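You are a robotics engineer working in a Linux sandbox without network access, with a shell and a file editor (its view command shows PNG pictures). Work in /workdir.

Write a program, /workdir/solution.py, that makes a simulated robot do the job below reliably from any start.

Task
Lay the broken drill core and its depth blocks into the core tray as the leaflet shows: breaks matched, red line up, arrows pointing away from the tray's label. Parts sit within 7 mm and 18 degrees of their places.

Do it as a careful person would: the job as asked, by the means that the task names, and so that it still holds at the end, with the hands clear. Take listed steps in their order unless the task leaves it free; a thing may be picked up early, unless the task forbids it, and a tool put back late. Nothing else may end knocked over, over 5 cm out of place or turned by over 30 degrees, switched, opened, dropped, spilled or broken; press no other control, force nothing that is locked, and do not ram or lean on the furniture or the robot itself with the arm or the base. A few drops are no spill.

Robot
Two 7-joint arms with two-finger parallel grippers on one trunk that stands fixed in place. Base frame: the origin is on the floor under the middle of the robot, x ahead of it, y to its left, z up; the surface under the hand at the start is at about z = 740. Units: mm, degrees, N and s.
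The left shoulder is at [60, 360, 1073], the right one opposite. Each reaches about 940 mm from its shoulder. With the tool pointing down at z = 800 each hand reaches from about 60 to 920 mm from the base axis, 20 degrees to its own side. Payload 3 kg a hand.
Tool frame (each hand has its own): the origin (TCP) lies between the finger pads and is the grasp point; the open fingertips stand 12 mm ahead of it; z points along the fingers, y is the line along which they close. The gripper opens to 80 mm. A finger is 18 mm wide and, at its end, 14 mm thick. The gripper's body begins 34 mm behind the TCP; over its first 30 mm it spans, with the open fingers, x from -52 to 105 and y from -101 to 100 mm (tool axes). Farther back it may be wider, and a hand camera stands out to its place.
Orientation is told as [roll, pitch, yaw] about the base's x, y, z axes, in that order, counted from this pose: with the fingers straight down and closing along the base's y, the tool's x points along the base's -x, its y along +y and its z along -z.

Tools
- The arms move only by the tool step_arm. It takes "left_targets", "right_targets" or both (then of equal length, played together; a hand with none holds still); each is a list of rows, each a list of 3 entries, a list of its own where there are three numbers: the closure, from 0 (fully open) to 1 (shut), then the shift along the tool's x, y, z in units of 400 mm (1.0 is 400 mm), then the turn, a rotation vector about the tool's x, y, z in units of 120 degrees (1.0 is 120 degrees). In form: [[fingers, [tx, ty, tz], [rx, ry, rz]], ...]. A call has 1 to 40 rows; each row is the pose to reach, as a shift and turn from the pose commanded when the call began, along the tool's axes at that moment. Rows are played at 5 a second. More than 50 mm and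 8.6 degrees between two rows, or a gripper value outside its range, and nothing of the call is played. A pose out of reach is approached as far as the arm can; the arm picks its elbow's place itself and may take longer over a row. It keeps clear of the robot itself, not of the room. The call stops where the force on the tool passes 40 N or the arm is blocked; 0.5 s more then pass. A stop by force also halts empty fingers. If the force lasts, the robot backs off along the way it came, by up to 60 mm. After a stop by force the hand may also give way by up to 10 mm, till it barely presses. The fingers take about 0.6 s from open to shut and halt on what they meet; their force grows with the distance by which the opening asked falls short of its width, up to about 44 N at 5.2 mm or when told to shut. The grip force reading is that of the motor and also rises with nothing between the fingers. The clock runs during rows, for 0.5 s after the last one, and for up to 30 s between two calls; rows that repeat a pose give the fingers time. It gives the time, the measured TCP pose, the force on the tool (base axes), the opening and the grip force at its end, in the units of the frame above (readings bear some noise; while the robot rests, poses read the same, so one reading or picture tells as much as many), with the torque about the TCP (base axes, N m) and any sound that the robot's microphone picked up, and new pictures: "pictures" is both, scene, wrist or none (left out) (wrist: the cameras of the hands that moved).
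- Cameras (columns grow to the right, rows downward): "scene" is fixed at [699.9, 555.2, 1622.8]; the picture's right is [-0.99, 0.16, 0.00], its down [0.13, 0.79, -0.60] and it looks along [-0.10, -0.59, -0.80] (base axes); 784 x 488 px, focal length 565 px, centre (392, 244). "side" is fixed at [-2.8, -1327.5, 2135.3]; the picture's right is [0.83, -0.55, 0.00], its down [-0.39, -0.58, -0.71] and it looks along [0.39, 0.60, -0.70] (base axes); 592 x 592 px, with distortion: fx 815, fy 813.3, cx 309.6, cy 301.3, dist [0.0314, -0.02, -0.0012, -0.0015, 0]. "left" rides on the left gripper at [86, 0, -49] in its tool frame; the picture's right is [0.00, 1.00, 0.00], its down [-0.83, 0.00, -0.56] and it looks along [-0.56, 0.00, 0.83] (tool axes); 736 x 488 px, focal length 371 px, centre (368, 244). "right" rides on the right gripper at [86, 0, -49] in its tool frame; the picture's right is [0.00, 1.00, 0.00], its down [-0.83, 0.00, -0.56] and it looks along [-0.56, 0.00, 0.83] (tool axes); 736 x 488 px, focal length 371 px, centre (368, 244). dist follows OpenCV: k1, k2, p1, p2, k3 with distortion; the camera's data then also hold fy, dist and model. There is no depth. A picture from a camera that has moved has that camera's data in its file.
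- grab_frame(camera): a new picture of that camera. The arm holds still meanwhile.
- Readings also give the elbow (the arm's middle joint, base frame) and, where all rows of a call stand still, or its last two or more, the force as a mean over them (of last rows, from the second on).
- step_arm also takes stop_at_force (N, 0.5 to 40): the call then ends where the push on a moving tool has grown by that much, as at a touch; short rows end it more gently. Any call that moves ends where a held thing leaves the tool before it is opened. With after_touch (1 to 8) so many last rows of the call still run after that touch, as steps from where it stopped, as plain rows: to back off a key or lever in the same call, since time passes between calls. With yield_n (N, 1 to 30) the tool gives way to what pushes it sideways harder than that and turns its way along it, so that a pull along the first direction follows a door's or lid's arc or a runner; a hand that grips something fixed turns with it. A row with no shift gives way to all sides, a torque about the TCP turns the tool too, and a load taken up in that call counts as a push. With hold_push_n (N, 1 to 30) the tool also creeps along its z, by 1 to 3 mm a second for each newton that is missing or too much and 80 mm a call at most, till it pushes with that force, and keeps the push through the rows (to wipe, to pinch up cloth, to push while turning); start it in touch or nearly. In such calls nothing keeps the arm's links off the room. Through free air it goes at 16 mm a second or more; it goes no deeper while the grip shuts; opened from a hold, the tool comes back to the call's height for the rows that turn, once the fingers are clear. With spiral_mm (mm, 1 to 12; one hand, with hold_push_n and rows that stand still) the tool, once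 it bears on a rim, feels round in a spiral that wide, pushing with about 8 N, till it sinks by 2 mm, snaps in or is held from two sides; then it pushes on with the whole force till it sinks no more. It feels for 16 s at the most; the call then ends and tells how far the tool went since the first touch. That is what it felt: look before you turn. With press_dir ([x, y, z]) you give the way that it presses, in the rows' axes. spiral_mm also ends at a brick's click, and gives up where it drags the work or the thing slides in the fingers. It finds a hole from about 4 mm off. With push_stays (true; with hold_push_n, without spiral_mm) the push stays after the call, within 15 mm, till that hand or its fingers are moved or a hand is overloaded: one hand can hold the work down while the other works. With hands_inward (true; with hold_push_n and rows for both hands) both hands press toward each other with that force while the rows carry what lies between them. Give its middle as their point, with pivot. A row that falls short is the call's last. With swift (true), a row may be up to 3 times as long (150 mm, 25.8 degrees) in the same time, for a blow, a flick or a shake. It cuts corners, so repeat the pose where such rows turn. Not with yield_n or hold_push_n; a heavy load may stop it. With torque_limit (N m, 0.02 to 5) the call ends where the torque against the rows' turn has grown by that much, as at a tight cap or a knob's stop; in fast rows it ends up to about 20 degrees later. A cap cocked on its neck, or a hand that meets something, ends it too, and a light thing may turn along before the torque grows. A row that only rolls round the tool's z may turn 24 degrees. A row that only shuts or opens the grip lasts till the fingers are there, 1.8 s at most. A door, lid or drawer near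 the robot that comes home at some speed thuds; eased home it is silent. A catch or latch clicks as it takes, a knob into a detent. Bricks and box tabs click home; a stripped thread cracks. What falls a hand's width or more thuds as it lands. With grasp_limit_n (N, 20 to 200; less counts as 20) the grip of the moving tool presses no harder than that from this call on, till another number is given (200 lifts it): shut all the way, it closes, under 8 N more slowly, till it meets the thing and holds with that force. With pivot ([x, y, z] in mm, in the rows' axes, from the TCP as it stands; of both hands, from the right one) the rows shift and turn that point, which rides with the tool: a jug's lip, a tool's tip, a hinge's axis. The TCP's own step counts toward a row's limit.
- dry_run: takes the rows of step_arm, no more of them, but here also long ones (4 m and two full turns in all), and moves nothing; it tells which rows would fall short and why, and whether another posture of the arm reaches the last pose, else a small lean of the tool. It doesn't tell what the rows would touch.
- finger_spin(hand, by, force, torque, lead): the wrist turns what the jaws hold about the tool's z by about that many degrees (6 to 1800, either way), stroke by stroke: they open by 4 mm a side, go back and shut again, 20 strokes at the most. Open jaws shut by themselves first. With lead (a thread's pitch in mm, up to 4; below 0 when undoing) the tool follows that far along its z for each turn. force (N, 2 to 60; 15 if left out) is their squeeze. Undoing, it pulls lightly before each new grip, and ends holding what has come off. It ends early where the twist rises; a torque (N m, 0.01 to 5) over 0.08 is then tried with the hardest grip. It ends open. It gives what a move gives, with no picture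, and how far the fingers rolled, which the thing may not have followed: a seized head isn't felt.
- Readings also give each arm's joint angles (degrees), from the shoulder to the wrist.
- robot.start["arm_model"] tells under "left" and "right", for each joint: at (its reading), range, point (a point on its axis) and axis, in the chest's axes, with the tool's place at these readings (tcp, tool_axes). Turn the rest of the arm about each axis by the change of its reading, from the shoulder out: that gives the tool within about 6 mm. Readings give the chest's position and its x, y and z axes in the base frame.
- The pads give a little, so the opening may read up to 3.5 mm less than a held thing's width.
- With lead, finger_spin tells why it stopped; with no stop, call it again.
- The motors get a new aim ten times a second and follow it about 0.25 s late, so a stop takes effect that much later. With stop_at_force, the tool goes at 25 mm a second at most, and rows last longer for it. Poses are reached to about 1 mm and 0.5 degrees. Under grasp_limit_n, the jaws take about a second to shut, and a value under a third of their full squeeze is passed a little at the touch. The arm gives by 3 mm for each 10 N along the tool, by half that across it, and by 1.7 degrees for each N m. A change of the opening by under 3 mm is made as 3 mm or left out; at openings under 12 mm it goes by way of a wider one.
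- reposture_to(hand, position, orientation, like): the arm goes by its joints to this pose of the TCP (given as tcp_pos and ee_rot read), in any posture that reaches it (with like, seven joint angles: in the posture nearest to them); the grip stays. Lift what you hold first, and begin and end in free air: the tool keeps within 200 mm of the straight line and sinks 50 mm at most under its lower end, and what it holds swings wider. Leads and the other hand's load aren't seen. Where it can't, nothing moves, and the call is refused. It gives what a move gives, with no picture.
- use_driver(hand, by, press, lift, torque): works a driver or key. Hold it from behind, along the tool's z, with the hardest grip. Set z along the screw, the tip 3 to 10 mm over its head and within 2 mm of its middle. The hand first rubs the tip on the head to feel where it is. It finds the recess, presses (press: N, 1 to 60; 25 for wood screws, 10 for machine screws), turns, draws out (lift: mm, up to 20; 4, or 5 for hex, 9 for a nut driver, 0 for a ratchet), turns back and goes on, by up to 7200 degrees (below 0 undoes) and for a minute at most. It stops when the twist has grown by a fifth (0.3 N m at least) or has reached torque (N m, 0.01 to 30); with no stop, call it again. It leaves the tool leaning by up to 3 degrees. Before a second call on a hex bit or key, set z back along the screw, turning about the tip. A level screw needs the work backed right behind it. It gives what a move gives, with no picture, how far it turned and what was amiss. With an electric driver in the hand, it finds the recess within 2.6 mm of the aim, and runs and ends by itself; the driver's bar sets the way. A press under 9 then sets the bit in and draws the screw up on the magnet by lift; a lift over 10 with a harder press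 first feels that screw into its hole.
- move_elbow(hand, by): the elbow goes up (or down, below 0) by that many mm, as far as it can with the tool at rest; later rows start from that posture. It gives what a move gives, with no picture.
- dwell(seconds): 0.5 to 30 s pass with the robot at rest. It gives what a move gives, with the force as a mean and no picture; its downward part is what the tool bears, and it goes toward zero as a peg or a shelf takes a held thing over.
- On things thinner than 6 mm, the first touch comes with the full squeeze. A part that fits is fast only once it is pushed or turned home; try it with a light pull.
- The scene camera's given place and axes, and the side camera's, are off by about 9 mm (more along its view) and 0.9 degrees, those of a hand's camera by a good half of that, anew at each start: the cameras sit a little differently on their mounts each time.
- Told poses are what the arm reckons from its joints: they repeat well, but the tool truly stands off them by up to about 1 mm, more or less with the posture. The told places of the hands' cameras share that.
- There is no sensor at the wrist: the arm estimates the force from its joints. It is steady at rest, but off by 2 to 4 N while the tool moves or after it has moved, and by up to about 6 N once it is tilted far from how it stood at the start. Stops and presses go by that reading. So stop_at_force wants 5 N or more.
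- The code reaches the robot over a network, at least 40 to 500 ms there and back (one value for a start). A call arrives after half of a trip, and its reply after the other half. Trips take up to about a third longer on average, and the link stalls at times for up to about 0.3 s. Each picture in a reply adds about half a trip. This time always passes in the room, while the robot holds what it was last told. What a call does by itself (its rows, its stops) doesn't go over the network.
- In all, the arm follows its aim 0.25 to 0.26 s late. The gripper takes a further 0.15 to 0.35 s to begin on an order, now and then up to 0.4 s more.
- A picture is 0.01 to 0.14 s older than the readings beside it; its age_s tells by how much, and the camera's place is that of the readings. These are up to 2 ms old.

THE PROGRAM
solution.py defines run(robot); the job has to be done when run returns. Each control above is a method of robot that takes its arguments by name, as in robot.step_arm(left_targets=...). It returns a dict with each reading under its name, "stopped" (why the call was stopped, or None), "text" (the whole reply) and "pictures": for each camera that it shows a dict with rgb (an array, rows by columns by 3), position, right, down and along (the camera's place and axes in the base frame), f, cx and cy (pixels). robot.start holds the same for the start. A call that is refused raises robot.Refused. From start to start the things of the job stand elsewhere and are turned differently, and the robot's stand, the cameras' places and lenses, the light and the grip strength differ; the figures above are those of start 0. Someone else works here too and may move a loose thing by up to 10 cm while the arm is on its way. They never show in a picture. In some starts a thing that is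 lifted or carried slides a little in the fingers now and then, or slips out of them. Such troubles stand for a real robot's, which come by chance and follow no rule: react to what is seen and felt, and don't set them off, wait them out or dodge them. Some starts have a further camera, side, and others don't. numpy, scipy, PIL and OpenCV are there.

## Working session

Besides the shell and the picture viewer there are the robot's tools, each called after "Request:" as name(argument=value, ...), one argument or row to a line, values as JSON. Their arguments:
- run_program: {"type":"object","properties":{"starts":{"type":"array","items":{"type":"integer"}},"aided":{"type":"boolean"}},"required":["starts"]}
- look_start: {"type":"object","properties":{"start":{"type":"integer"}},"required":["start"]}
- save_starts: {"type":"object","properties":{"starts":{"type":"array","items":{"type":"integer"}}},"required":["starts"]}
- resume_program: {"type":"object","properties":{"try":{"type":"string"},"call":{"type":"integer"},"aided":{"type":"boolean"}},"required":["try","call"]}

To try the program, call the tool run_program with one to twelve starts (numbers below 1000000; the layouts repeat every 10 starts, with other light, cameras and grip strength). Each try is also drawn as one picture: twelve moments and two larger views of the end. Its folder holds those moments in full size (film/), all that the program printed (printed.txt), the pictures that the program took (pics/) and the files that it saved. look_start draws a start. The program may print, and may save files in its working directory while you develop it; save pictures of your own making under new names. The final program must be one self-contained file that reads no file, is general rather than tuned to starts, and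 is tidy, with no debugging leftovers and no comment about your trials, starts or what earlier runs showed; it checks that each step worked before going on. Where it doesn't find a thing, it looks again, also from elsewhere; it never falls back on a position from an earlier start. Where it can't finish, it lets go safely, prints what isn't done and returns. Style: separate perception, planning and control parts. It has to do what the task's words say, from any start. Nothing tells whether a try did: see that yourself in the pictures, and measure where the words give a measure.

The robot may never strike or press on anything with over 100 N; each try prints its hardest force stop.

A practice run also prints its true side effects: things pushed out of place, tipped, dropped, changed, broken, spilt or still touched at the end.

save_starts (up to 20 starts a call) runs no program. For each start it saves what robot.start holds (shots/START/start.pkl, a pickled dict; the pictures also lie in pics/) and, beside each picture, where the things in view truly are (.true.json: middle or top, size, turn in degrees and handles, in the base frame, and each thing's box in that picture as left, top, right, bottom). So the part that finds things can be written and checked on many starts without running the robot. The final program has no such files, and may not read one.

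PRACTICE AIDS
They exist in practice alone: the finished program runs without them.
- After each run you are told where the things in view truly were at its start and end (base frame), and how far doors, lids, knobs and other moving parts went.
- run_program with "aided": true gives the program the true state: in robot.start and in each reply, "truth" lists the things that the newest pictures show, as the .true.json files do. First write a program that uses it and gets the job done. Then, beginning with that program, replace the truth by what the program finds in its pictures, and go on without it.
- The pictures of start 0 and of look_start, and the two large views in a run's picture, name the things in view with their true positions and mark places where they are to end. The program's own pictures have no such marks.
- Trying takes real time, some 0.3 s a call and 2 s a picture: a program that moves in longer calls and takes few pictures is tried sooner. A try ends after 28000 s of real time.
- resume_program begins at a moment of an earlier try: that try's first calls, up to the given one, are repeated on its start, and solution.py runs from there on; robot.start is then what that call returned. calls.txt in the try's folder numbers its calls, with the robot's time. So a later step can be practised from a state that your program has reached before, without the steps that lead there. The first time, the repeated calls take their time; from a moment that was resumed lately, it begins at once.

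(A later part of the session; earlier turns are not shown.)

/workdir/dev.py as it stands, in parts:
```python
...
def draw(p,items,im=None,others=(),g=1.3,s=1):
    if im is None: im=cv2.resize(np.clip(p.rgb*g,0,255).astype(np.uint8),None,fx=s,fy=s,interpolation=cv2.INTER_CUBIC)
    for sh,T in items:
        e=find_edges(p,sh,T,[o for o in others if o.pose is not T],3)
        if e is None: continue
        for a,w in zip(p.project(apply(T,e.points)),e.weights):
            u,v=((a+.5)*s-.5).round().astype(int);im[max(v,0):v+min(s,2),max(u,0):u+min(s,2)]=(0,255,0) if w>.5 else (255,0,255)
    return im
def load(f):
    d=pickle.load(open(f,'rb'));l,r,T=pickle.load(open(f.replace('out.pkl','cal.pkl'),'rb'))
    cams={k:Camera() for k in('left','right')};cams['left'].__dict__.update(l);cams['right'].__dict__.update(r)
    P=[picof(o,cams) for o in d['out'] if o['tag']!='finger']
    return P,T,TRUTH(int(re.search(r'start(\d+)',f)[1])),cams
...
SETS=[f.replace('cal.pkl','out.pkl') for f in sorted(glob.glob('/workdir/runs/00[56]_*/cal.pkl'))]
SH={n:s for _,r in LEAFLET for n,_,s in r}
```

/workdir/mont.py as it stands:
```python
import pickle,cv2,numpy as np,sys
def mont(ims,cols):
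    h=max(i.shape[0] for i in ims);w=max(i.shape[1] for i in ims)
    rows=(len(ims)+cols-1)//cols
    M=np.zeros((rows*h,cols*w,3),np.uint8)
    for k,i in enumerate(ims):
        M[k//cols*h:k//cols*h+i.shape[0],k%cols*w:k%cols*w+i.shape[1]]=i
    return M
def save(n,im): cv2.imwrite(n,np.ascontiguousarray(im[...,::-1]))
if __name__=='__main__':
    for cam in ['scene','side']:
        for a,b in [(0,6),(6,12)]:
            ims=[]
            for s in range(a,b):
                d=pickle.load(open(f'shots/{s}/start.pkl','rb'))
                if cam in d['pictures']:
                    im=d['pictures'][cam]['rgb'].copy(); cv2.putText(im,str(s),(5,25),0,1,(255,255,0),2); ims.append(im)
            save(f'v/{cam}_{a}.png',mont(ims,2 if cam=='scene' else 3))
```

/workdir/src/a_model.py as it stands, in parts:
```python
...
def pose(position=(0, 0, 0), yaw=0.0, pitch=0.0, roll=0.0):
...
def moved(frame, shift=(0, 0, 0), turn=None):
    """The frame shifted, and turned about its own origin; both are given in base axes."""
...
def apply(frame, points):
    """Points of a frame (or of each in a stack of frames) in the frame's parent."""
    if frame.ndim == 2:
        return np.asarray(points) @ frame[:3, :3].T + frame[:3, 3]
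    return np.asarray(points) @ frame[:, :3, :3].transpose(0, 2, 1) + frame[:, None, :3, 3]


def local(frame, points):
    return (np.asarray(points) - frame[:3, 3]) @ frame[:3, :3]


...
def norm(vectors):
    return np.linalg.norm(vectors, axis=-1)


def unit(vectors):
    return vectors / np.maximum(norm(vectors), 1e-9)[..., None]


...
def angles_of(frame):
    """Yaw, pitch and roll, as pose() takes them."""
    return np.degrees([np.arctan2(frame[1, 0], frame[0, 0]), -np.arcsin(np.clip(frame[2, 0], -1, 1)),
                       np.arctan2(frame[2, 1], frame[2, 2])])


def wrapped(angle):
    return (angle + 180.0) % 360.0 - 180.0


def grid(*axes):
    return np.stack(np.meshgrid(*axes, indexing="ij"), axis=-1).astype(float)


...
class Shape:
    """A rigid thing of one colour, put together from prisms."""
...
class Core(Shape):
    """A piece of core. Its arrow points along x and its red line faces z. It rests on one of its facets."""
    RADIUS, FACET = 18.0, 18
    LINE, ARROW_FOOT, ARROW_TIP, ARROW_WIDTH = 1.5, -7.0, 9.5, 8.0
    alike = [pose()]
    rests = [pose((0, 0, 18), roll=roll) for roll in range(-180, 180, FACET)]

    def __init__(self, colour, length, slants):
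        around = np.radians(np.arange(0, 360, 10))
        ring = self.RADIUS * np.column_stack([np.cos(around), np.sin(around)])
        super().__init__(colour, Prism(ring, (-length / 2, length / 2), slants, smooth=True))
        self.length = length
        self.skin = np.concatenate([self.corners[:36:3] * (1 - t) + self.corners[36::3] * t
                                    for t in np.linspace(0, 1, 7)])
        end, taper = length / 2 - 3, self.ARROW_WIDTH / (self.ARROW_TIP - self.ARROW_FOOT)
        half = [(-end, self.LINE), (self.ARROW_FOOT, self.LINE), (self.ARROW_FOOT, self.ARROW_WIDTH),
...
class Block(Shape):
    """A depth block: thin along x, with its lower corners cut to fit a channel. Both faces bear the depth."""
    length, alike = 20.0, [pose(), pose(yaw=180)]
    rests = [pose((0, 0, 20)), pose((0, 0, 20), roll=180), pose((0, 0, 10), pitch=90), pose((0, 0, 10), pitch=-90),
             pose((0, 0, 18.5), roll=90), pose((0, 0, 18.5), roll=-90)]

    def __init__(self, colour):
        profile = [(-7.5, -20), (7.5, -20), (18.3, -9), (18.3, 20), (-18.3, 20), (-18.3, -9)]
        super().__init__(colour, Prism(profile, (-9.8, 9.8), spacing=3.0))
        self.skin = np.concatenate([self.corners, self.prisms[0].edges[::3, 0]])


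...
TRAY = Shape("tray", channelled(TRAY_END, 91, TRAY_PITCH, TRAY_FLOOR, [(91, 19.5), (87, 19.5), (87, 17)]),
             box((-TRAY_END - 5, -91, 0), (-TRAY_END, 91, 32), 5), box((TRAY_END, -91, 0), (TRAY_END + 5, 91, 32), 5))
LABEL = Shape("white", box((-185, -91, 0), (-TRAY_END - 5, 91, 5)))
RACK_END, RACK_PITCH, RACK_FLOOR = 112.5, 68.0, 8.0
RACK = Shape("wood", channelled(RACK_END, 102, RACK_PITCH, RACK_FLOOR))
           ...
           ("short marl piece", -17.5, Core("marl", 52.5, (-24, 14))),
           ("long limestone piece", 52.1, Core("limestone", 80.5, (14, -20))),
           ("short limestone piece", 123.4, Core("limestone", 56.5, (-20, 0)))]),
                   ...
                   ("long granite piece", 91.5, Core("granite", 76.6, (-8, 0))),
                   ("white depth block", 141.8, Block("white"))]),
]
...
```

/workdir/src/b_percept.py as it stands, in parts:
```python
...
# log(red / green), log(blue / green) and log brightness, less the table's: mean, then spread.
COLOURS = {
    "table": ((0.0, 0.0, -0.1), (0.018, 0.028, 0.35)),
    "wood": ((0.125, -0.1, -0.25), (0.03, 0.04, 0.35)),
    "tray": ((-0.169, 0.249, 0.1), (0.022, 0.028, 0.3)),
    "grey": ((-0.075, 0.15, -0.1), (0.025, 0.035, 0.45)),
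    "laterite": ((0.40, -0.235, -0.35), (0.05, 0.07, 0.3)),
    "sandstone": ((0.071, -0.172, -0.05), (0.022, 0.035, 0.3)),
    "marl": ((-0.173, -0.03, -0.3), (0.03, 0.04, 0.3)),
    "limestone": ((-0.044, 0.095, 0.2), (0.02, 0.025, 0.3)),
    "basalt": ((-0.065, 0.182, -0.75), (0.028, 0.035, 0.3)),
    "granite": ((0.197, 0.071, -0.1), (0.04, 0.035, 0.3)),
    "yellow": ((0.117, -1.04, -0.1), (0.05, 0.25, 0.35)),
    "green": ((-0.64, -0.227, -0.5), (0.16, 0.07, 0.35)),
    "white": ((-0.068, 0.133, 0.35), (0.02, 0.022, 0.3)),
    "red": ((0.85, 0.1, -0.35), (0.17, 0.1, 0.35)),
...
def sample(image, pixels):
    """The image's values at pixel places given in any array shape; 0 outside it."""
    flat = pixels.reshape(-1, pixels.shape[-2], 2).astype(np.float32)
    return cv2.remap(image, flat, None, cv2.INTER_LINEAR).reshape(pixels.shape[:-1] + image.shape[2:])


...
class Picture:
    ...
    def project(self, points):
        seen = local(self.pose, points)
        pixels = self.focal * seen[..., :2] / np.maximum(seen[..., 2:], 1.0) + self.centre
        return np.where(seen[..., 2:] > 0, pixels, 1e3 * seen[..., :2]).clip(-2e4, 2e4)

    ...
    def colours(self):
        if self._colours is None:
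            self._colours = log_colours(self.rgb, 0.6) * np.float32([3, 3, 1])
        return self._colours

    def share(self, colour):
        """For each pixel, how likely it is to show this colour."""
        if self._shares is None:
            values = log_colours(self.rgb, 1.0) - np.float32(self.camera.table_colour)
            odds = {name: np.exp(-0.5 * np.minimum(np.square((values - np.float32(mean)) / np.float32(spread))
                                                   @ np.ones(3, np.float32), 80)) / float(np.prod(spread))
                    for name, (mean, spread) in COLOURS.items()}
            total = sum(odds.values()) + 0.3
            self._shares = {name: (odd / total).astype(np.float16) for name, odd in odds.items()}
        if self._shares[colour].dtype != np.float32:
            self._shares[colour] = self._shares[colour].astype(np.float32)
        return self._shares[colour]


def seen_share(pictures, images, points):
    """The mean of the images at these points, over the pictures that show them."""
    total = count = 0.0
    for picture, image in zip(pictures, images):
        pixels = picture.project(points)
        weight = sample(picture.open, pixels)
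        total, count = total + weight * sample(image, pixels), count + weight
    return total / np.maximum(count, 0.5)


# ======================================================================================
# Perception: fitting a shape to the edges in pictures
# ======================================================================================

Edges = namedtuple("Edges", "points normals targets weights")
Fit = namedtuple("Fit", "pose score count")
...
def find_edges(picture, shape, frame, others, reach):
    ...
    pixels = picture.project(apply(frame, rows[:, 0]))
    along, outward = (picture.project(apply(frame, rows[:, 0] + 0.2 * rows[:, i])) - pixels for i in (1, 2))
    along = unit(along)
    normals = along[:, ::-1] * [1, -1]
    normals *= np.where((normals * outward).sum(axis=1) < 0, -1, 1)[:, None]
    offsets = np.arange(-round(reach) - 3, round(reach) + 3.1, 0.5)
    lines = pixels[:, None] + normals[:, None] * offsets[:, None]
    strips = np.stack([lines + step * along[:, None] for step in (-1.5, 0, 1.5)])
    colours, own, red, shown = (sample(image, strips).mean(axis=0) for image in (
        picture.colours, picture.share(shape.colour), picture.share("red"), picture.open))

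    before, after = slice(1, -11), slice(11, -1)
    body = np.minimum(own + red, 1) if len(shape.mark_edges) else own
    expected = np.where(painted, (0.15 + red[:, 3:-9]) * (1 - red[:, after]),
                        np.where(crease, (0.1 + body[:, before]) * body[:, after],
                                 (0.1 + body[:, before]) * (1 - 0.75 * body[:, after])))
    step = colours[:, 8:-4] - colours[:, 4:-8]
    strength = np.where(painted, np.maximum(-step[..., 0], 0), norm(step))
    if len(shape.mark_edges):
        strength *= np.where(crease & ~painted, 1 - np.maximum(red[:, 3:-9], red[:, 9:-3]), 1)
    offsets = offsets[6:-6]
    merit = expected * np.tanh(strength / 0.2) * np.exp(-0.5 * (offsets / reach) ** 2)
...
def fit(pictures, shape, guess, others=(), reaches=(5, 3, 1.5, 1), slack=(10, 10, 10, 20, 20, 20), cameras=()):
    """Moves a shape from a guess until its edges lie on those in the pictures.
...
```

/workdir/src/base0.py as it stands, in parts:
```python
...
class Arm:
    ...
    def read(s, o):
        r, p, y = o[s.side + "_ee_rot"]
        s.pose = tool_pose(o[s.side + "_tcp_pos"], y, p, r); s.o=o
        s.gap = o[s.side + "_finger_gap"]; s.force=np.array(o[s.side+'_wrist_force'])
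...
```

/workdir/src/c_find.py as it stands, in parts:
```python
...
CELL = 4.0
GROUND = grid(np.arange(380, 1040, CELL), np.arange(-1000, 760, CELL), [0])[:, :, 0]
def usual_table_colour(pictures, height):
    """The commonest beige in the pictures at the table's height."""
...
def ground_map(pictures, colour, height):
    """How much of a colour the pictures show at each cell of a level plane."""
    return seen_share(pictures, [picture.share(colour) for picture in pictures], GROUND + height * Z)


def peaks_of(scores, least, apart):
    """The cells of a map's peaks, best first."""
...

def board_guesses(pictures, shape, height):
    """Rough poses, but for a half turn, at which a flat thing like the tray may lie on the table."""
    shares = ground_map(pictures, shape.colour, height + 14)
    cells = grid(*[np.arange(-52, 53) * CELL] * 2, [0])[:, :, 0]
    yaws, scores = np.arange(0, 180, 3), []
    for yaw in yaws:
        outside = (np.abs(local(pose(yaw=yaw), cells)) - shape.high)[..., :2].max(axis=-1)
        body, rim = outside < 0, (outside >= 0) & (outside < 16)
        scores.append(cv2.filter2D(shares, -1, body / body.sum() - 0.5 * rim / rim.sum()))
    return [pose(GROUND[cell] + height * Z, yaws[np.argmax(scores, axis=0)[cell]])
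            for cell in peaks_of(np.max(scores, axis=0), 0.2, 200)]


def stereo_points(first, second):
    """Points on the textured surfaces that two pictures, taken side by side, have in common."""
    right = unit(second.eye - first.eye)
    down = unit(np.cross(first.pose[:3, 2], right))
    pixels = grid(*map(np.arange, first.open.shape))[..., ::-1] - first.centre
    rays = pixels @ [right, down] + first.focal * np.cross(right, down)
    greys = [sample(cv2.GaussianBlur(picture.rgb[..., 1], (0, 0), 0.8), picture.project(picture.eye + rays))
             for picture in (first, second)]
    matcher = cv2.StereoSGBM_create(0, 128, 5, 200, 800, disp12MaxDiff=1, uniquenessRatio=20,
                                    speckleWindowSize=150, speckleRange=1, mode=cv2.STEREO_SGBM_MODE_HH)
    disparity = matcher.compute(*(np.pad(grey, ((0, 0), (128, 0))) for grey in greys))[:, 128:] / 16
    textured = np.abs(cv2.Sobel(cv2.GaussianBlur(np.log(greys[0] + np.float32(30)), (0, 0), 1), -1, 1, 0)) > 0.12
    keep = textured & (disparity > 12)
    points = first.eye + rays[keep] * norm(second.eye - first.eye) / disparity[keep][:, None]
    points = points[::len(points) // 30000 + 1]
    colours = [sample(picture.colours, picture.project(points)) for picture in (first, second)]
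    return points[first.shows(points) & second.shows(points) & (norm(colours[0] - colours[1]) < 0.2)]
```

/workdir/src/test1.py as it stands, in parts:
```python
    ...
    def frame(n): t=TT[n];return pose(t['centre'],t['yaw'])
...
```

View /workdir/v/a.png

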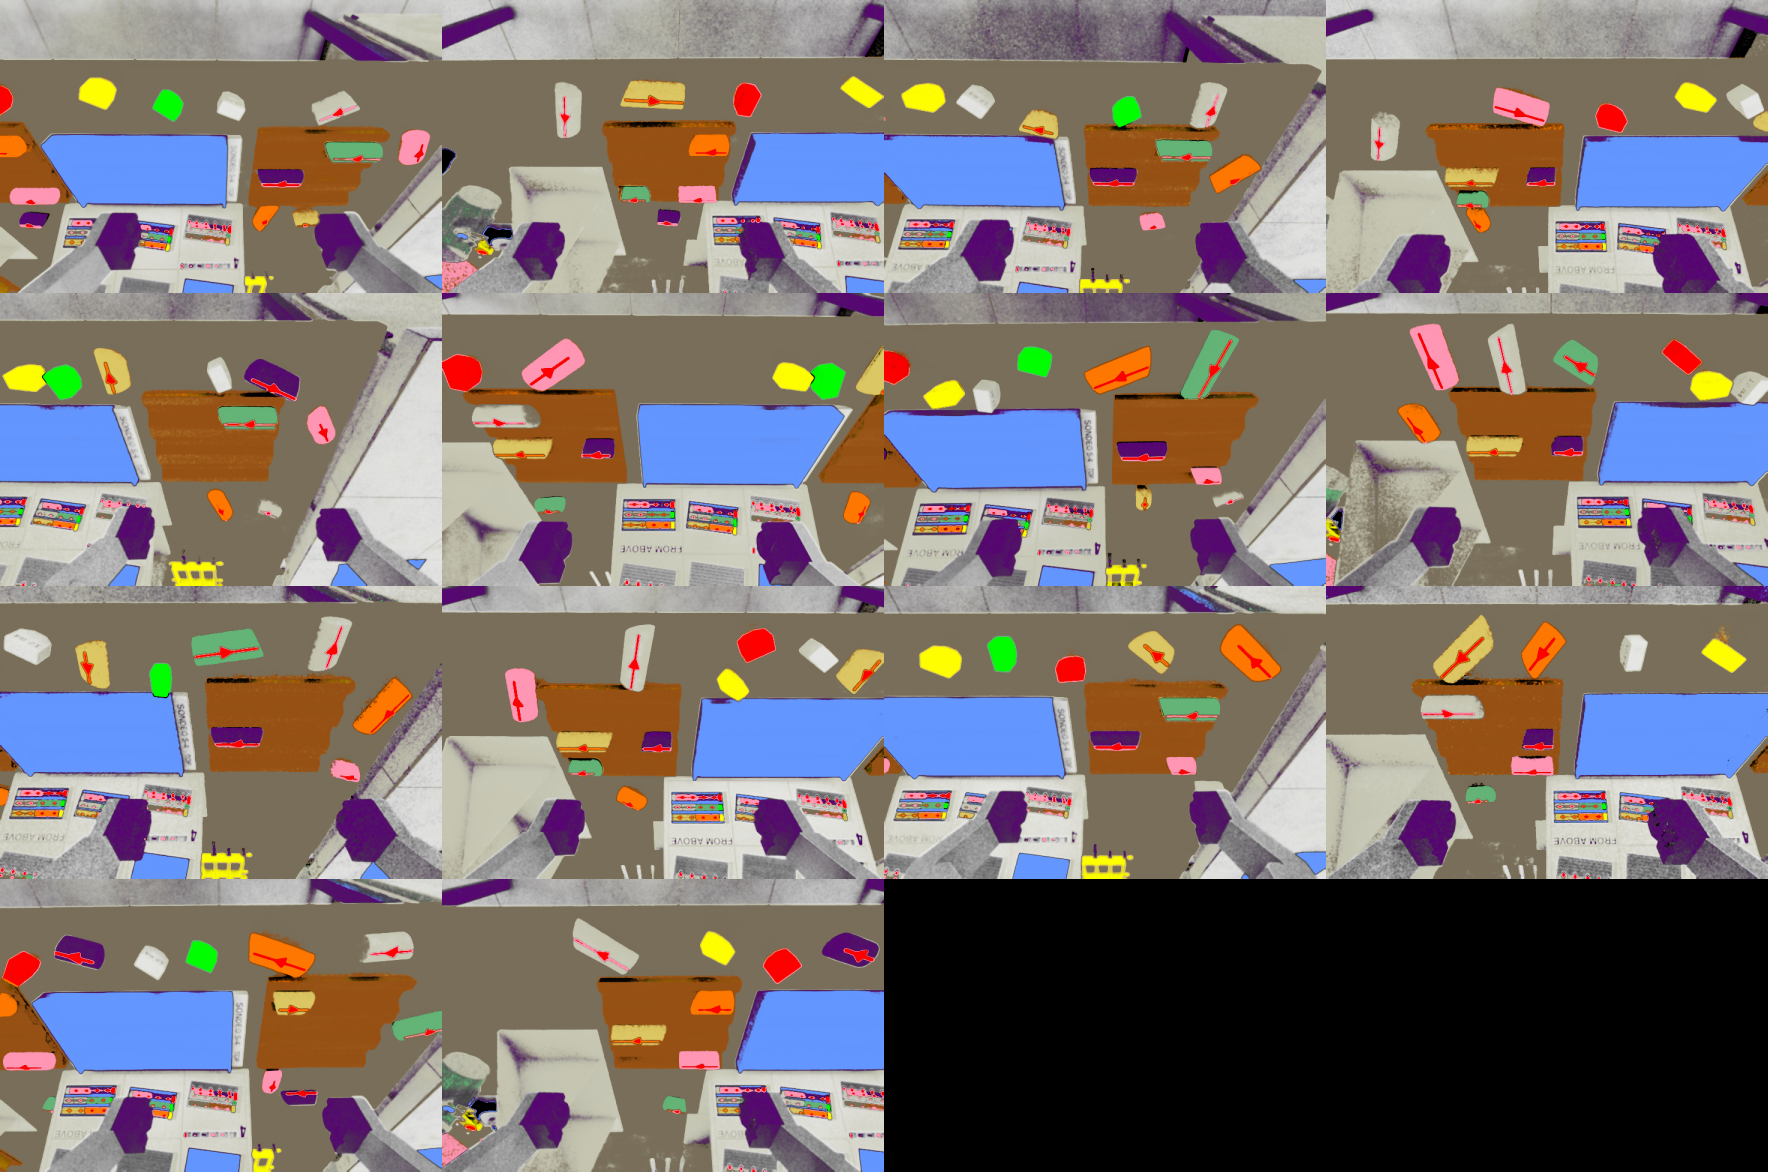

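```bash
cd /workdir && python - <<'E'
s=open('src/b_percept.py').read()
a=s.index('COLOURS = {');b=s.index('}\n',a)
s=s[:a]+'''COLOURS = {
    "table": ((0.0, 0.0, -0.1), (0.018, 0.028, 0.35)),
    "wood": ((0.135, -0.105, -0.25), (0.035, 0.045, 0.35)),
    "tray": ((-0.166, 0.243, 0.1), (0.022, 0.028, 0.33)),
    "pale": ((-0.052, 0.097, 0.15), (0.022, 0.03, 0.35)),
    "laterite": ((0.41, -0.27, -0.45), (0.05, 0.07, 0.33)),
    "sandstone": ((0.077, -0.185, -0.12), (0.022, 0.032, 0.33)),
    "marl": ((-0.168, -0.04, -0.38), (0.03, 0.04, 0.35)),
    "basalt": ((-0.063, 0.178, -0.75), (0.028, 0.033, 0.3)),
    "granite": ((0.2, 0.06, -0.2), (0.04, 0.035, 0.33)),
    "yellow": ((0.125, -1.03, -0.2), (0.05, 0.25, 0.35)),
    "green": ((-0.65, -0.235, -0.55), (0.16, 0.07, 0.35)),
    "red": ((0.85, 0.06, -0.45), (0.17, 0.1, 0.35)),
'''+s[b:]
s=s.replace('''        return self._shares[colour]

''','''        return self._shares[colour]

    def body(self, shape):
        """For each pixel, how likely it is to show a thing like this, with its red mark if it has one."""
        if not len(shape.mark_edges):
            return self.share(shape.colour)
        key = "marked " + shape.colour
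        own = self.share(shape.colour)
        if key not in self._shares:
            marked = own + np.minimum(self.share("red"), cv2.dilate(own, np.ones((51, 51))))
            self._shares[key] = cv2.morphologyEx(marked, cv2.MORPH_CLOSE, np.ones((7, 7)))
        return self._shares[key]

    def ground(self):
        """For each pixel, how likely it is to show something that parts lie on."""
        return self.share("table") + self.share("wood") + self.share("tray")

''')
s=s.replace('''colours, own, red, shown = (sample(image, strips).mean(axis=0) for image in (
        picture.colours, picture.share(shape.colour), picture.share("red"), picture.open))''','''colours, body, red, shown = (sample(image, strips).mean(axis=0) for image in (
        picture.colours, picture.body(shape), picture.share("red"), picture.open))''').replace('''    body = np.minimum(own + red, 1) if len(shape.mark_edges) else own
''','')
open('src/b_percept.py','w').write(s)
s=open('src/a_model.py').read()
s=s.replace('Core("limestone"','Core("pale"').replace('Block("white")','Block("pale")').replace('Shape("white"','Shape("pale"')
open('src/a_model.py','w').write(s)
s=open('src/c_find.py').read()
s=s.replace("shares = ground_map(pictures, shape.colour, height + 14)",'shares = ground_map(pictures, shape.colour, height + 14) - ground_map(pictures, "table", height + 14)').replace("0.5 * rim","0.3 * rim").replace("0.2, 200)]","0.45, 200)]")
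s=s.replace('''def stereo_points''','''def spots_like(pictures, shape, height):
    """Places where the pictures show a patch of a part's colour amid the table, a rack or the tray."""
    radii = norm(grid(*[np.arange(-17, 18) * CELL] * 2))
    disc, ring = radii < 15, (radii > 45) & (radii < 68)
    points, scores = GROUND + (height + 20) * Z, 0.0
    for picture in pictures:
        pixels = picture.project(points)
        shown = sample(picture.open, pixels)
        own = cv2.filter2D(shown * sample(picture.body(shape), pixels), -1, disc / disc.sum())
        own = 0.6 * own + 0.4 * cv2.GaussianBlur(own, (0, 0), 4)
        ground, seen = (cv2.filter2D(image, -1, ring / ring.sum())
                        for image in (shown * sample(picture.ground(), pixels), shown))
        scores = np.maximum(scores, own * np.minimum(ground / np.maximum(seen, 0.3), 0.6) / 0.6)
    return [points[cell] for cell in itertools.islice(peaks_of(scores, 0.4, 45), 14)]


def overlap(pictures, shape, frame, scale=1.0):
    """The area of a shape's outline in the pictures, in square mm, and how much of it has the shape's colour."""
    corners, total = apply(frame, shape.corners * scale), np.zeros(2)
    for picture in pictures:
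        outline = cv2.convexHull((8 * picture.project(corners)).astype(np.int32))[:, 0]
        low, high = (outline.min(axis=0) // 8).clip(0), (outline.max(axis=0) // 8 + 2).clip(0)
        window = np.s_[low[1]:high[1], low[0]:high[0]]
        if picture.open[window].size:
            mask = cv2.fillConvexPoly(np.zeros_like(picture.open[window]), outline - 8 * low, 1, shift=3)
            mask *= picture.open[window]
            pixel = local(picture.pose, frame[:3, 3])[2] / picture.focal
            total += np.array([mask.sum(), (mask * picture.body(shape)[window]).sum()]) * pixel ** 2
    return total / len(pictures)


def contrast(pictures, shape, frame):
    """How much more of a shape's colour lies within its outline than just outside it, from 0 to 1."""
    inner = overlap(pictures, shape, frame)
    outer = overlap(pictures, shape, frame, 1 + 8 / shape.high) - inner
    return inner[1] / max(inner[0], 200) - outer[1] / max(outer[0], 200)


def match_outline(pictures, shape, frames):
    """Takes the best of some poses, and shifts and turns it until it covers the most of the shape's colour."""
    def gain(frame):
        return overlap(pictures, shape, frame) @ [-0.5, 1]

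    best = max(frames, key=gain)
    most = gain(best)
    for size in (8, 4, 2):
        steps = [(sign * size * axis, None) for axis in (X, Y, Z)[:len(pictures) + 1] for sign in (1, -1)]
        steps += [(0, sign * 2 * size * Z) for sign in (1, -1)]
        for _ in range(6):
            before = most
            for step in steps:
                trial = moved(best, *step)
                if (value := gain(trial)) > most:
                    best, most = trial, value
            if most == before:
                break
    return best


def match_mark(pictures, shape, frame):
    """Rolls a core's pose until its mark lies on the red in the pictures, or is out of sight if they show none."""
    frames = frame @ np.array([pose((x, 0, 0), roll=roll) for roll in range(-180, 180, 3) for x in (-3, 0, 3)])
    points, scores = apply(frames, shape.mark), 0.0
    for picture in pictures:
        plain = picture.camera.table_colour[0] + COLOURS[shape.colour][0][0]
        redness = np.clip((picture.colours[..., 0] / 3 - plain) / 0.4, 0, 1) * picture.body(shape)
        facing = (unit(picture.eye - frames[:, :3, 3]) * frames[:, :3, 2]).sum(axis=1)
        scores += np.clip(2 * facing, 0, 1) * sample(picture.open * (redness - 0.25), picture.project(points)).mean(1)
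        scores -= 0.01 * facing
    return frames[scores.argmax()]


def sighting(pictures, shape, spot, others):
    """The best fit of a part to the patch of colour at a spot, or None."""
    def view(picture):
        shown = sample(picture.body(shape) * picture.open, picture.project(spot + 10 * np.array([X, -X, Y, -Y])))
        return shown.mean() ** 2 / norm(picture.eye - spot)

    views = []
    for picture in sorted(pictures, key=view, reverse=True):
        if not views or (view(picture) > 0.3 * view(views[0]) and all(norm(picture.eye - v.eye) > 60 for v in views)):
            views.append(picture)
    views = views[:3]
    guesses = [match_outline(views, shape, [pose(spot, yaw) @ moved(rest, -20 * Z) for yaw in range(0, 360, 20)])
               for rest in shape.outlines]
    guesses = [guess for guess in guesses if contrast(views, shape, guess) > 0.45]
    if isinstance(shape, Core):
        guesses = [match_mark(views, shape, guess @ pose(yaw=yaw)) for guess in guesses for yaw in (0, 180)]
        guesses = [match_mark(views, shape, match_outline(views, shape, [guess])) for guess in guesses]
    fits = [fit(views, shape, guess, others, (4, 2.5, 1.5)) for guess in guesses]
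    return max((Fit(frame, score * contrast(views, shape, frame), count) for frame, score, count in fits),
               key=lambda found: found.score, default=None)


def stereo_points''')
open('src/c_find.py','w').write(s)
s=open('src/a_model.py').read()
s=s.replace("for roll in range(-180, 180, FACET)]\n","for roll in range(-180, 180, FACET)]\n    outlines = [pose((0, 0, 18))]\n").replace("pose((0, 0, 18.5), roll=-90)]\n","pose((0, 0, 18.5), roll=-90)]\n    outlines = rests[:3] + rests[4:5]\n")
open('src/a_model.py','w').write(s)
E
cat > t9.py <<'E'
from dev import *
for f in SETS[int(sys.argv[1])::2]:
    P,T,tr,cams=load(f);t0=time.time()
    for c in cams.values(): c.table_colour=usual_table_colour([p for p in P[:10] if p.camera is c],740)
    print(f,[ (g[:3,3]-T[:3,3]).round().tolist() for sh in (TRAY,RACK) for g in board_guesses(P[:10:2],sh,740)])
    V=P[:10:2]+P[10:]
    for n,sh in SH.items():
        t=tr[n];g=pose(t['centre'],t['yaw'])@pose(-(sh.low+sh.high)/2)
        sp=spots_like(V,sh,740);R=sorted([r for r in [sighting(V,sh,s,[]) for s in sp] if r],key=lambda r:-r.score)
        r=R[0];e=local(g,r.pose[:3,3]);a=wrapped(angles_of(r.pose)-angles_of(g))
        if 'block' in n: a[0]=wrapped(2*a[0])/2
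        oth=[q.score for q in R if norm(q.pose[:3,3]-g[:3,3])>15]
        if r.score<.6 or norm(e)>2.5 or norm(a)>5 or max(oth,default=0)>r.score-.25: print('  %-22s'%n,len(sp),'%.2f'%r.score,e,a,np.array(oth[:2]))
    print('  time',time.time()-t0)
E
(python t9.py 0 > o0.txt 2>&1 & python t9.py 1 > o1.txt 2>&1; wait; cat o0.txt o1.txt)
```

```text
/workdir/runs/005_start1/out.pkl [[-13.0, -9.0, -0.0], [-25.0, -309.0, -0.0], [-5.0, 311.0, -0.0]]
  long laterite piece    8 0.62 [ 0.6  -0.33  0.41] [ 0.01 -0.59  0.37] [0.54 0.3 ]
  short sandstone piece  8 0.62 [0.67 0.42 0.28] [ 0.68 -0.17  2.41] [0.39 0.35]
  long sandstone piece   8 0.83 [ 3.69 -1.03  2.37] [-0.49 -0.25 -0.05] [0.55 0.14]
  green depth block      2 0.73 [-1.62  2.4  -0.14] [10.97  1.84 -7.46] []
  short marl piece       7 0.68 [ 0.6   1.53 -0.42] [2.35 1.   1.53] [0.54 0.43]
  short limestone piece  14 0.38 [ 696.2  -373.83    1.12] [44.79 -0.34  0.87] [0.38 0.18]
  short basalt piece     14 0.64 [0.35 0.3  0.09] [ 0.82 -0.2  -1.54] [0.44 0.4 ]
  white depth block      14 0.23 [ 291.33 -566.99   -0.95] [ -1.16  81.13 -26.57] [0.23 0.13]
  time 19.920618534088135
/workdir/runs/005_start5/out.pkl [[-7.0, -4.0, -1.0], [-7.0, 328.0, -1.0], [-11.0, -292.0, -1.0]]
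  short laterite piece   9 0.78 [-0.64  0.4   0.01] [-0.78 -0.97 -0.23] [0.55 0.52]
  short limestone piece  14 0.47 [-840.31 -207.01    9.12] [31.53  1.25  0.44] [0.47 0.3 ]
  long basalt piece      14 0.88 [-2.43 -0.11  3.19] [ 0.24  0.77 24.03] [0.49 0.34]
  white depth block      14 0.27 [916.6  118.69   0.16] [44.63 -5.07  8.46] [0.27 0.14]
  time 20.960705280303955
/workdir/runs/006_start26/out.pkl [[-3.0, -8.0, -0.0], [-15.0, 340.0, -0.0], [-15.0, -292.0, -0.0]]
  yellow depth block     3 0.85 [ 4.77 -6.99 -4.27] [ 2.65 -0.63 -0.1 ] []
  green depth block      2 0.80 [-4.56 -0.49 -1.6 ] [ 2.8  -1.93  2.06] []
  short limestone piece  14 0.42 [-31.81 642.18   1.87] [-10.32  -0.05  -0.45] [0.42 0.2 ]
  short basalt piece     14 0.80 [-0.88 -0.28  0.61] [ 0.17  0.16 -0.64] [0.65 0.65]
  long basalt piece      14 0.82 [-0.14 -0.06  0.11] [-0.12 -0.02 -0.89] [0.71 0.64]
  white depth block      14 0.14 [-354.83  -12.88   -0.19] [ 36.58   2.42 179.8 ] [0.14 0.14]
  time 18.850265502929688
/workdir/runs/006_start29/out.pkl [[-11.0, -9.0, -1.0], [-7.0, 327.0, -1.0], [-11.0, -325.0, -1.0]]
  green depth block      2 0.85 [ 0.34 -4.66  4.13] [ -0.27  -0.24 179.44] []
  long limestone piece   14 0.27 [-215.    436.52   -0.06] [123.     0.17 119.82] [0.27 0.26]
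  short limestone piece  14 0.43 [762.42 -50.75   1.16] [-38.06  -0.24  -0.15] [0.43 0.17]
  long basalt piece      14 0.63 [-0.42 -0.43  0.11] [-0.19 -0.27 88.17] [0.55 0.54]
  white depth block      14 0.16 [ 263.91 -377.92    0.98] [ 41.67  84.73 -52.53] [0.16 0.13]
  time 21.562140464782715
/workdir/runs/005_start3/out.pkl [[-5.0, -4.0, -0.0], [-17.0, 340.0, -0.0], [-25.0, -308.0, -0.0]]
  short laterite piece   8 0.79 [-0.74  0.28  0.39] [ 0.36 -0.07 -0.86] [0.56 0.51]
  long marl piece        9 0.90 [-2.23 -0.82 -1.08] [-0.05  0.24  0.04] [0.36 0.22]
  short marl piece       9 0.67 [0.42 1.01 0.7 ] [0.36 0.64 0.96] [0.6  0.56]
  long limestone piece   14 0.21 [ 56.35 388.78  -7.16] [ -57.84    1.51 -123.78] [0.21 0.16]
  short limestone piece  14 0.18 [-309.72  588.24   -6.68] [-85.85   0.28 127.97] [0.18 0.15]
  time 19.920246601104736
/workdir/runs/006_start22/out.pkl [[1.0, -6.0, -2.0], [-11.0, 326.0, -2.0], [-7.0, -310.0, -2.0]]
  short sandstone piece  11 0.69 [-1.3  0.6  1.5] [-0.36 -0.2   0.54] [0.45 0.35]
  green depth block      2 0.77 [ 4.48 -9.94 -3.15] [-0.29  1.07  0.2 ] []
  short limestone piece  14 0.42 [ 473.52 -712.01    2.21] [-119.8     0.34    0.25] [0.42 0.18]
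  short granite piece    14 0.73 [ 0.73 -1.66  0.81] [-0.02  0.18 -0.45] [0.51 0.46]
  white depth block      14 0.13 [178.53 293.26   0.66] [ -78.02    5.91 -177.97] [0.13 0.1 ]
  time 20.53922200202942
/workdir/runs/006_start27/out.pkl [[-11.0, -5.0, -0.0], [-19.0, 311.0, -0.0], [-11.0, -309.0, -0.0]]
  yellow depth block     2 0.89 [-0.49  5.92 -5.3 ] [-0.77 -0.52 -0.16] []
  green depth block      2 0.80 [-8.63 -2.89 -4.04] [-0.15 -0.02  0.03] []
  short limestone piece  14 0.66 [ 0.43  0.53 -0.13] [0.13 0.75 3.65] [0.58 0.18]
  white depth block      14 0.44 [ 0.4  -1.93  2.05] [-0.73  0.17 90.99] [0.16 0.13]
  time 18.78324031829834
```

```bash
cd /workdir && python - <<'E'
s=open('src/c_find.py').read()
a=s.index('def board_guesses');b=s.index('def overlap')
s=s[:a]+'''def board_guesses(pictures, shape, height):
    """For each flat thing like the tray that may lie on the table, its rough poses at four quarter turns."""
    shares = ground_map(pictures, shape.colour, height + 14) - ground_map(pictures, "table", height + 14)
    cells = grid(*[np.arange(-54, 55) * CELL] * 2, [0])[:, :, 0]
    scores = []
    for yaw in range(0, 180, 2):
        outside = (np.abs(local(pose(yaw=yaw), cells)) - shape.high)[..., :2].max(axis=-1) - 6
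        weights = np.clip(-outside / CELL, -1, 1) * np.clip((24 - outside) / CELL, 0, 1)
        scores.append(cv2.filter2D(shares, -1, weights / weights.clip(0).sum()))
    scores = np.array(scores)
    for peak in peaks_of(scores.max(axis=0), 0.45, 200):
        near = norm(GROUND - GROUND[peak]) < 40
        yaws = 2 * scores[:, peak[0], peak[1]].argmax() + np.arange(0, 360, 90)
        yield [pose(GROUND[near][scores[yaw % 180 // 2][near].argmax()] + height * Z, yaw) for yaw in yaws]


def spots_like(pictures, shape, height):
    """Places where the pictures show a patch of a part's colour amid the table, a rack or the tray."""
    radii = norm(grid(*[np.arange(-17, 18) * CELL] * 2))
    disc, ring = np.exp(-0.5 * (radii / 11) ** 2), (radii > 45) & (radii < 68)
    points, scores = GROUND + (height + 20) * Z, 0.0
    for picture in pictures:
        pixels = picture.project(points)
        shown = sample(picture.open, pixels)
        own = shown * sample(picture.body(shape), pixels)
        seen, around, ground = (cv2.filter2D(image, -1, ring / ring.sum())
                                for image in (shown, own, shown * sample(picture.ground(), pixels)))
        seen = np.maximum(seen, 0.3)
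        patch = cv2.filter2D(own, -1, disc / disc.sum()) - around / seen
        scores = np.maximum(scores, patch * np.minimum(2 * ground / seen, 1))
    return [points[cell] for cell in itertools.islice(peaks_of(scores, 0.4, 45), 24)]


'''+s[b:]
a=s.index('def sighting');b=s.index('    guesses = [match_outline(views')
s=s[:a]+'''def best_views(pictures, shape, spot):
    """Up to three pictures from different places that show a patch of the shape's colour well."""
    def worth(picture):
        middle, around = (picture.project(spot + size * np.array([X, -X, Y, -Y])) for size in (10, 40))
        own = (sample(picture.body(shape), middle) * sample(picture.open, middle)).mean()
        return (own * (0.2 + sample(picture.open, around).mean())) ** 2 / norm(picture.eye - spot)

    views = []
    for picture in sorted(pictures, key=worth, reverse=True):
        if all(norm(picture.eye - view.eye) > 60 and worth(picture) > 0.15 * worth(view) for view in views):
            views.append(picture)
    return views[:3]


def sighting(pictures, shape, spot, others):
    """The best fit of a part to the patch of colour at a spot, or None."""
    views = best_views(pictures, shape, spot)
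'''+s[b:]
open('src/c_find.py','w').write(s)
s=open('t9.py').read()
s=s.replace("(g[:3,3]-T[:3,3]).round().tolist() for sh in (TRAY,RACK) for g in board_guesses(P[:10:2],sh,740)]","np.r_[g[:2,3]-T[:2,3],angles_of(g)[0]].round().tolist() for sh in (TRAY,RACK) for gs in board_guesses(P[:10:2],sh,740) for g in gs if g[1,0]>.9]")
open('t9.py','w').write(s)
E
(python t9.py 0 > o0.txt 2>&1 & python t9.py 1 > o1.txt 2>&1; wait; cat o0.txt o1.txt)
```

```text
/workdir/runs/005_start1/out.pkl [[-1.0, -1.0, 90.0], [-9.0, 327.0, 90.0], [-17.0, -309.0, 90.0]]
  long laterite piece    7 0.62 [ 0.6  -0.33  0.41] [ 0.01 -0.59  0.37] [0.54 0.31]
  short sandstone piece  6 0.64 [0.97 1.13 0.81] [ 1.27 -0.81  2.3 ] [0.39 0.38]
  green depth block      2 0.73 [-1.62  2.4  -0.14] [10.97  1.84 -7.46] []
  short marl piece       6 0.60 [-0.19 -0.62  1.38] [-0.2  -0.04 -0.12] [0.45 0.43]
  short basalt piece     24 0.64 [0.35 0.3  0.09] [ 0.82 -0.2  -1.54] [0.4 0.4]
  short granite piece    10 0.74 [ 0.17 -0.45  0.93] [ 0.11  0.11 -0.05] [0.57 0.46]
  long granite piece     10 0.87 [-0.9  -0.31  0.7 ] [ 0.15  0.35 -0.74] [0.82 0.6 ]
  time 21.722412586212158
/workdir/runs/005_start5/out.pkl [[1.0, -0.0, 90.0], [-15.0, 328.0, 90.0], [-11.0, -308.0, 92.0]]
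  yellow depth block     2 0.86 [-1.41  3.65 -1.99] [-0.39  0.64  0.53] []
  short laterite piece   7 0.77 [-0.64  0.4   0.01] [-0.8  -1.   -0.22] [0.57 0.53]
  long limestone piece   24 0.63 [ 0.21 -0.01  0.94] [-0.06 -0.11  0.94] [0.44 0.33]
  short limestone piece  24 0.48 [-846.33 -210.78    9.35] [-148.34   -0.53   -0.47] [0.48 0.47]
  red depth block        2 0.92 [ 4.36  0.05 -2.11] [ 1.27  0.5  -0.52] []
  long basalt piece      17 0.72 [-0.41 -0.15  1.12] [ 0.18  0.55 23.51] [0.49 0.34]
  time 23.39956307411194
/workdir/runs/006_start26/out.pkl [[1.0, -0.0, 90.0], [-15.0, 328.0, 90.0], [-15.0, -304.0, 90.0]]
  short marl piece       7 0.65 [ 0.23  0.7  -0.52] [ 0.08  0.16 -0.6 ] [0.48 0.47]
  long limestone piece   24 0.75 [ 1.3  -1.19  1.78] [-0.46 -0.56 -0.29] [0.75 0.28]
  short limestone piece  24 0.60 [0.32 0.32 0.74] [-0.34 -0.58  0.19] [0.56 0.42]
  short basalt piece     18 0.80 [-0.88 -0.28  0.61] [ 0.17  0.16 -0.64] [0.65 0.42]
  long basalt piece      18 0.79 [-0.07 -0.14  0.03] [-0.18 -0.21 -1.43] [0.71 0.4 ]
  time 22.81945562362671
/workdir/runs/006_start29/out.pkl [[1.0, -1.0, 90.0], [-15.0, 327.0, 90.0], [-15.0, -309.0, 92.0]]
  short laterite piece   10 0.84 [-1.26  0.42  2.18] [ 0.8  -0.02  0.59] [0.51 0.33]
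  green depth block      2 0.85 [ 0.34 -4.66  4.13] [ -0.27  -0.24 179.44] []
  short limestone piece  24 0.60 [ 0.2  -0.3   0.47] [ 0.42 -0.19 -0.48] [0.43 0.43]
  long basalt piece      16 0.63 [-0.42 -0.43  0.11] [-0.19 -0.27 88.17] [0.46 0.29]
  time 20.856081247329712
/workdir/runs/005_start3/out.pkl [[-1.0, -0.0, 90.0], [-13.0, 328.0, 90.0], [-9.0, -308.0, 90.0]]
  short laterite piece   8 0.78 [-0.63  0.36  0.34] [ 0.65  0.12 -0.65] [0.56 0.55]
  short marl piece       9 0.60 [21.13 10.37 -7.74] [-1.78 -2.4   1.56] [0.6  0.47]
  short limestone piece  24 0.64 [0.55 0.41 0.45] [0.44 0.16 0.24] [0.52 0.24]
  time 22.057994842529297
/workdir/runs/006_start22/out.pkl [[1.0, -2.0, 90.0], [-11.0, 326.0, 92.0], [-11.0, -306.0, 90.0]]
  short laterite piece   10 0.79 [-1.02 -0.52  1.33] [-0.7  -0.54  0.04] [0.56 0.49]
  green depth block      2 0.77 [ 4.48 -9.94 -3.15] [-0.29  1.07  0.2 ] []
  long limestone piece   24 0.77 [110.56 211.56   0.23] [  -3.5     1.02 -111.45] [0.77 0.7 ]
  short limestone piece  24 0.58 [  763.56 -1028.18    -0.33] [ 157.02    1.43 -177.44] [0.58 0.49]
  short basalt piece     17 0.75 [ 270.57 -235.18   -7.36] [-167.91    0.79 -173.41] [0.75 0.46]
  long basalt piece      17 0.80 [ 779.23 -233.62   -8.16] [ 12.11  -0.55 174.04] [0.8  0.43]
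  time 22.921818017959595
/workdir/runs/006_start27/out.pkl [[-3.0, -1.0, 90.0], [-15.0, 327.0, 90.0], [-15.0, -305.0, 90.0]]
  green depth block      2 0.80 [-8.63 -2.89 -4.04] [-0.15 -0.02  0.03] []
  short limestone piece  24 0.60 [-860.88  196.1     8.32] [1.07 1.75 0.68] [0.6  0.58]
  long basalt piece      13 0.68 [-0.14 -0.78  0.43] [-0.09 -0.64 -0.56] [0.44 0.32]
  time 21.95827007293701
```

```bash
cd /workdir && cat > t10.py <<'E'
from dev import *
out=[]
def crop(p,sh,T,s=2,w=110):
    im=np.pad(draw(p,[(sh,T)],s=s),((w,w),(w,w),(0,0)));c=(p.project(T[None,:3,3])[0]*s).astype(int).clip(0,[736*s,488*s]);return im[c[1]:c[1]+2*w,c[0]:c[0]+2*w]
for k,n in ((3,'green depth block'),(5,'green depth block'),(6,'green depth block'),(2,'red depth block'),(3,'long limestone piece'),(3,'short basalt piece'),(1,'short marl piece'),(5,'short limestone piece'),(0,'green depth block'),(2,'short limestone piece')):
    P,T,tr,cams=load(SETS[k]);V=P[:10:2]+P[10:];sh=SH[n]
    for c in cams.values(): c.table_colour=usual_table_colour([p for p in P[:10] if p.camera is c],740)
    r,s=max([(r,s) for s in spots_like(V,sh,740) if (r:=sighting(V,sh,s,[]))],key=lambda x:x[0].score);vs=best_views(V,sh,s)
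    print(n,s,r.pose[:3,3],tr[n]['centre'],[P.index(v) for v in vs]);out+=[crop(v,sh,r.pose) for v in vs]+[np.zeros((2,2,3),np.uint8)]*(3-len(vs))
save('v/a.png',mont(out,6))
E
python t10.py
```

```text
green depth block [532.  52. 760.] [533.44   8.79 756.85] [535.0, -2.0, 760.0] [18]
green depth block [528. -12. 760.] [538.42 -44.28 755.96] [541.0, -53.0, 760.0] [18]
green depth block [540.  28. 760.] [551.34  50.64 764.13] [553.0, 55.0, 760.0] [13]
red depth block [ 552. -704.  760.] [ 560.99 -660.25  757.89] [562.0, -656.0, 760.0] [16]
long limestone piece [ 468. -628.  760.] [ 464.19 -657.85  758.23] [551.0, -436.0, 758.0] [16]
short basalt piece [ 476. -620.  760.] [ 464.82 -614.65  758.64] [700.0, -347.0, 766.0] [6]
short marl piece [ 832. -592.  760.] [ 828.37 -561.89  758.26] [818.0, -539.0, 766.0] [16]
short limestone piece [ 632. -572.  760.] [ 632.09 -527.24  766.32] [858.0, 323.0, 758.0] [16, 6]
green depth block [600.  56. 760.] [600.25  10.89 759.86] [600.0, 8.0, 760.0] [18]
short limestone piece [ 632. -672.  760.] [ 632.   -634.65  767.35] [900.0, 192.0, 758.0] [16, 6]
```

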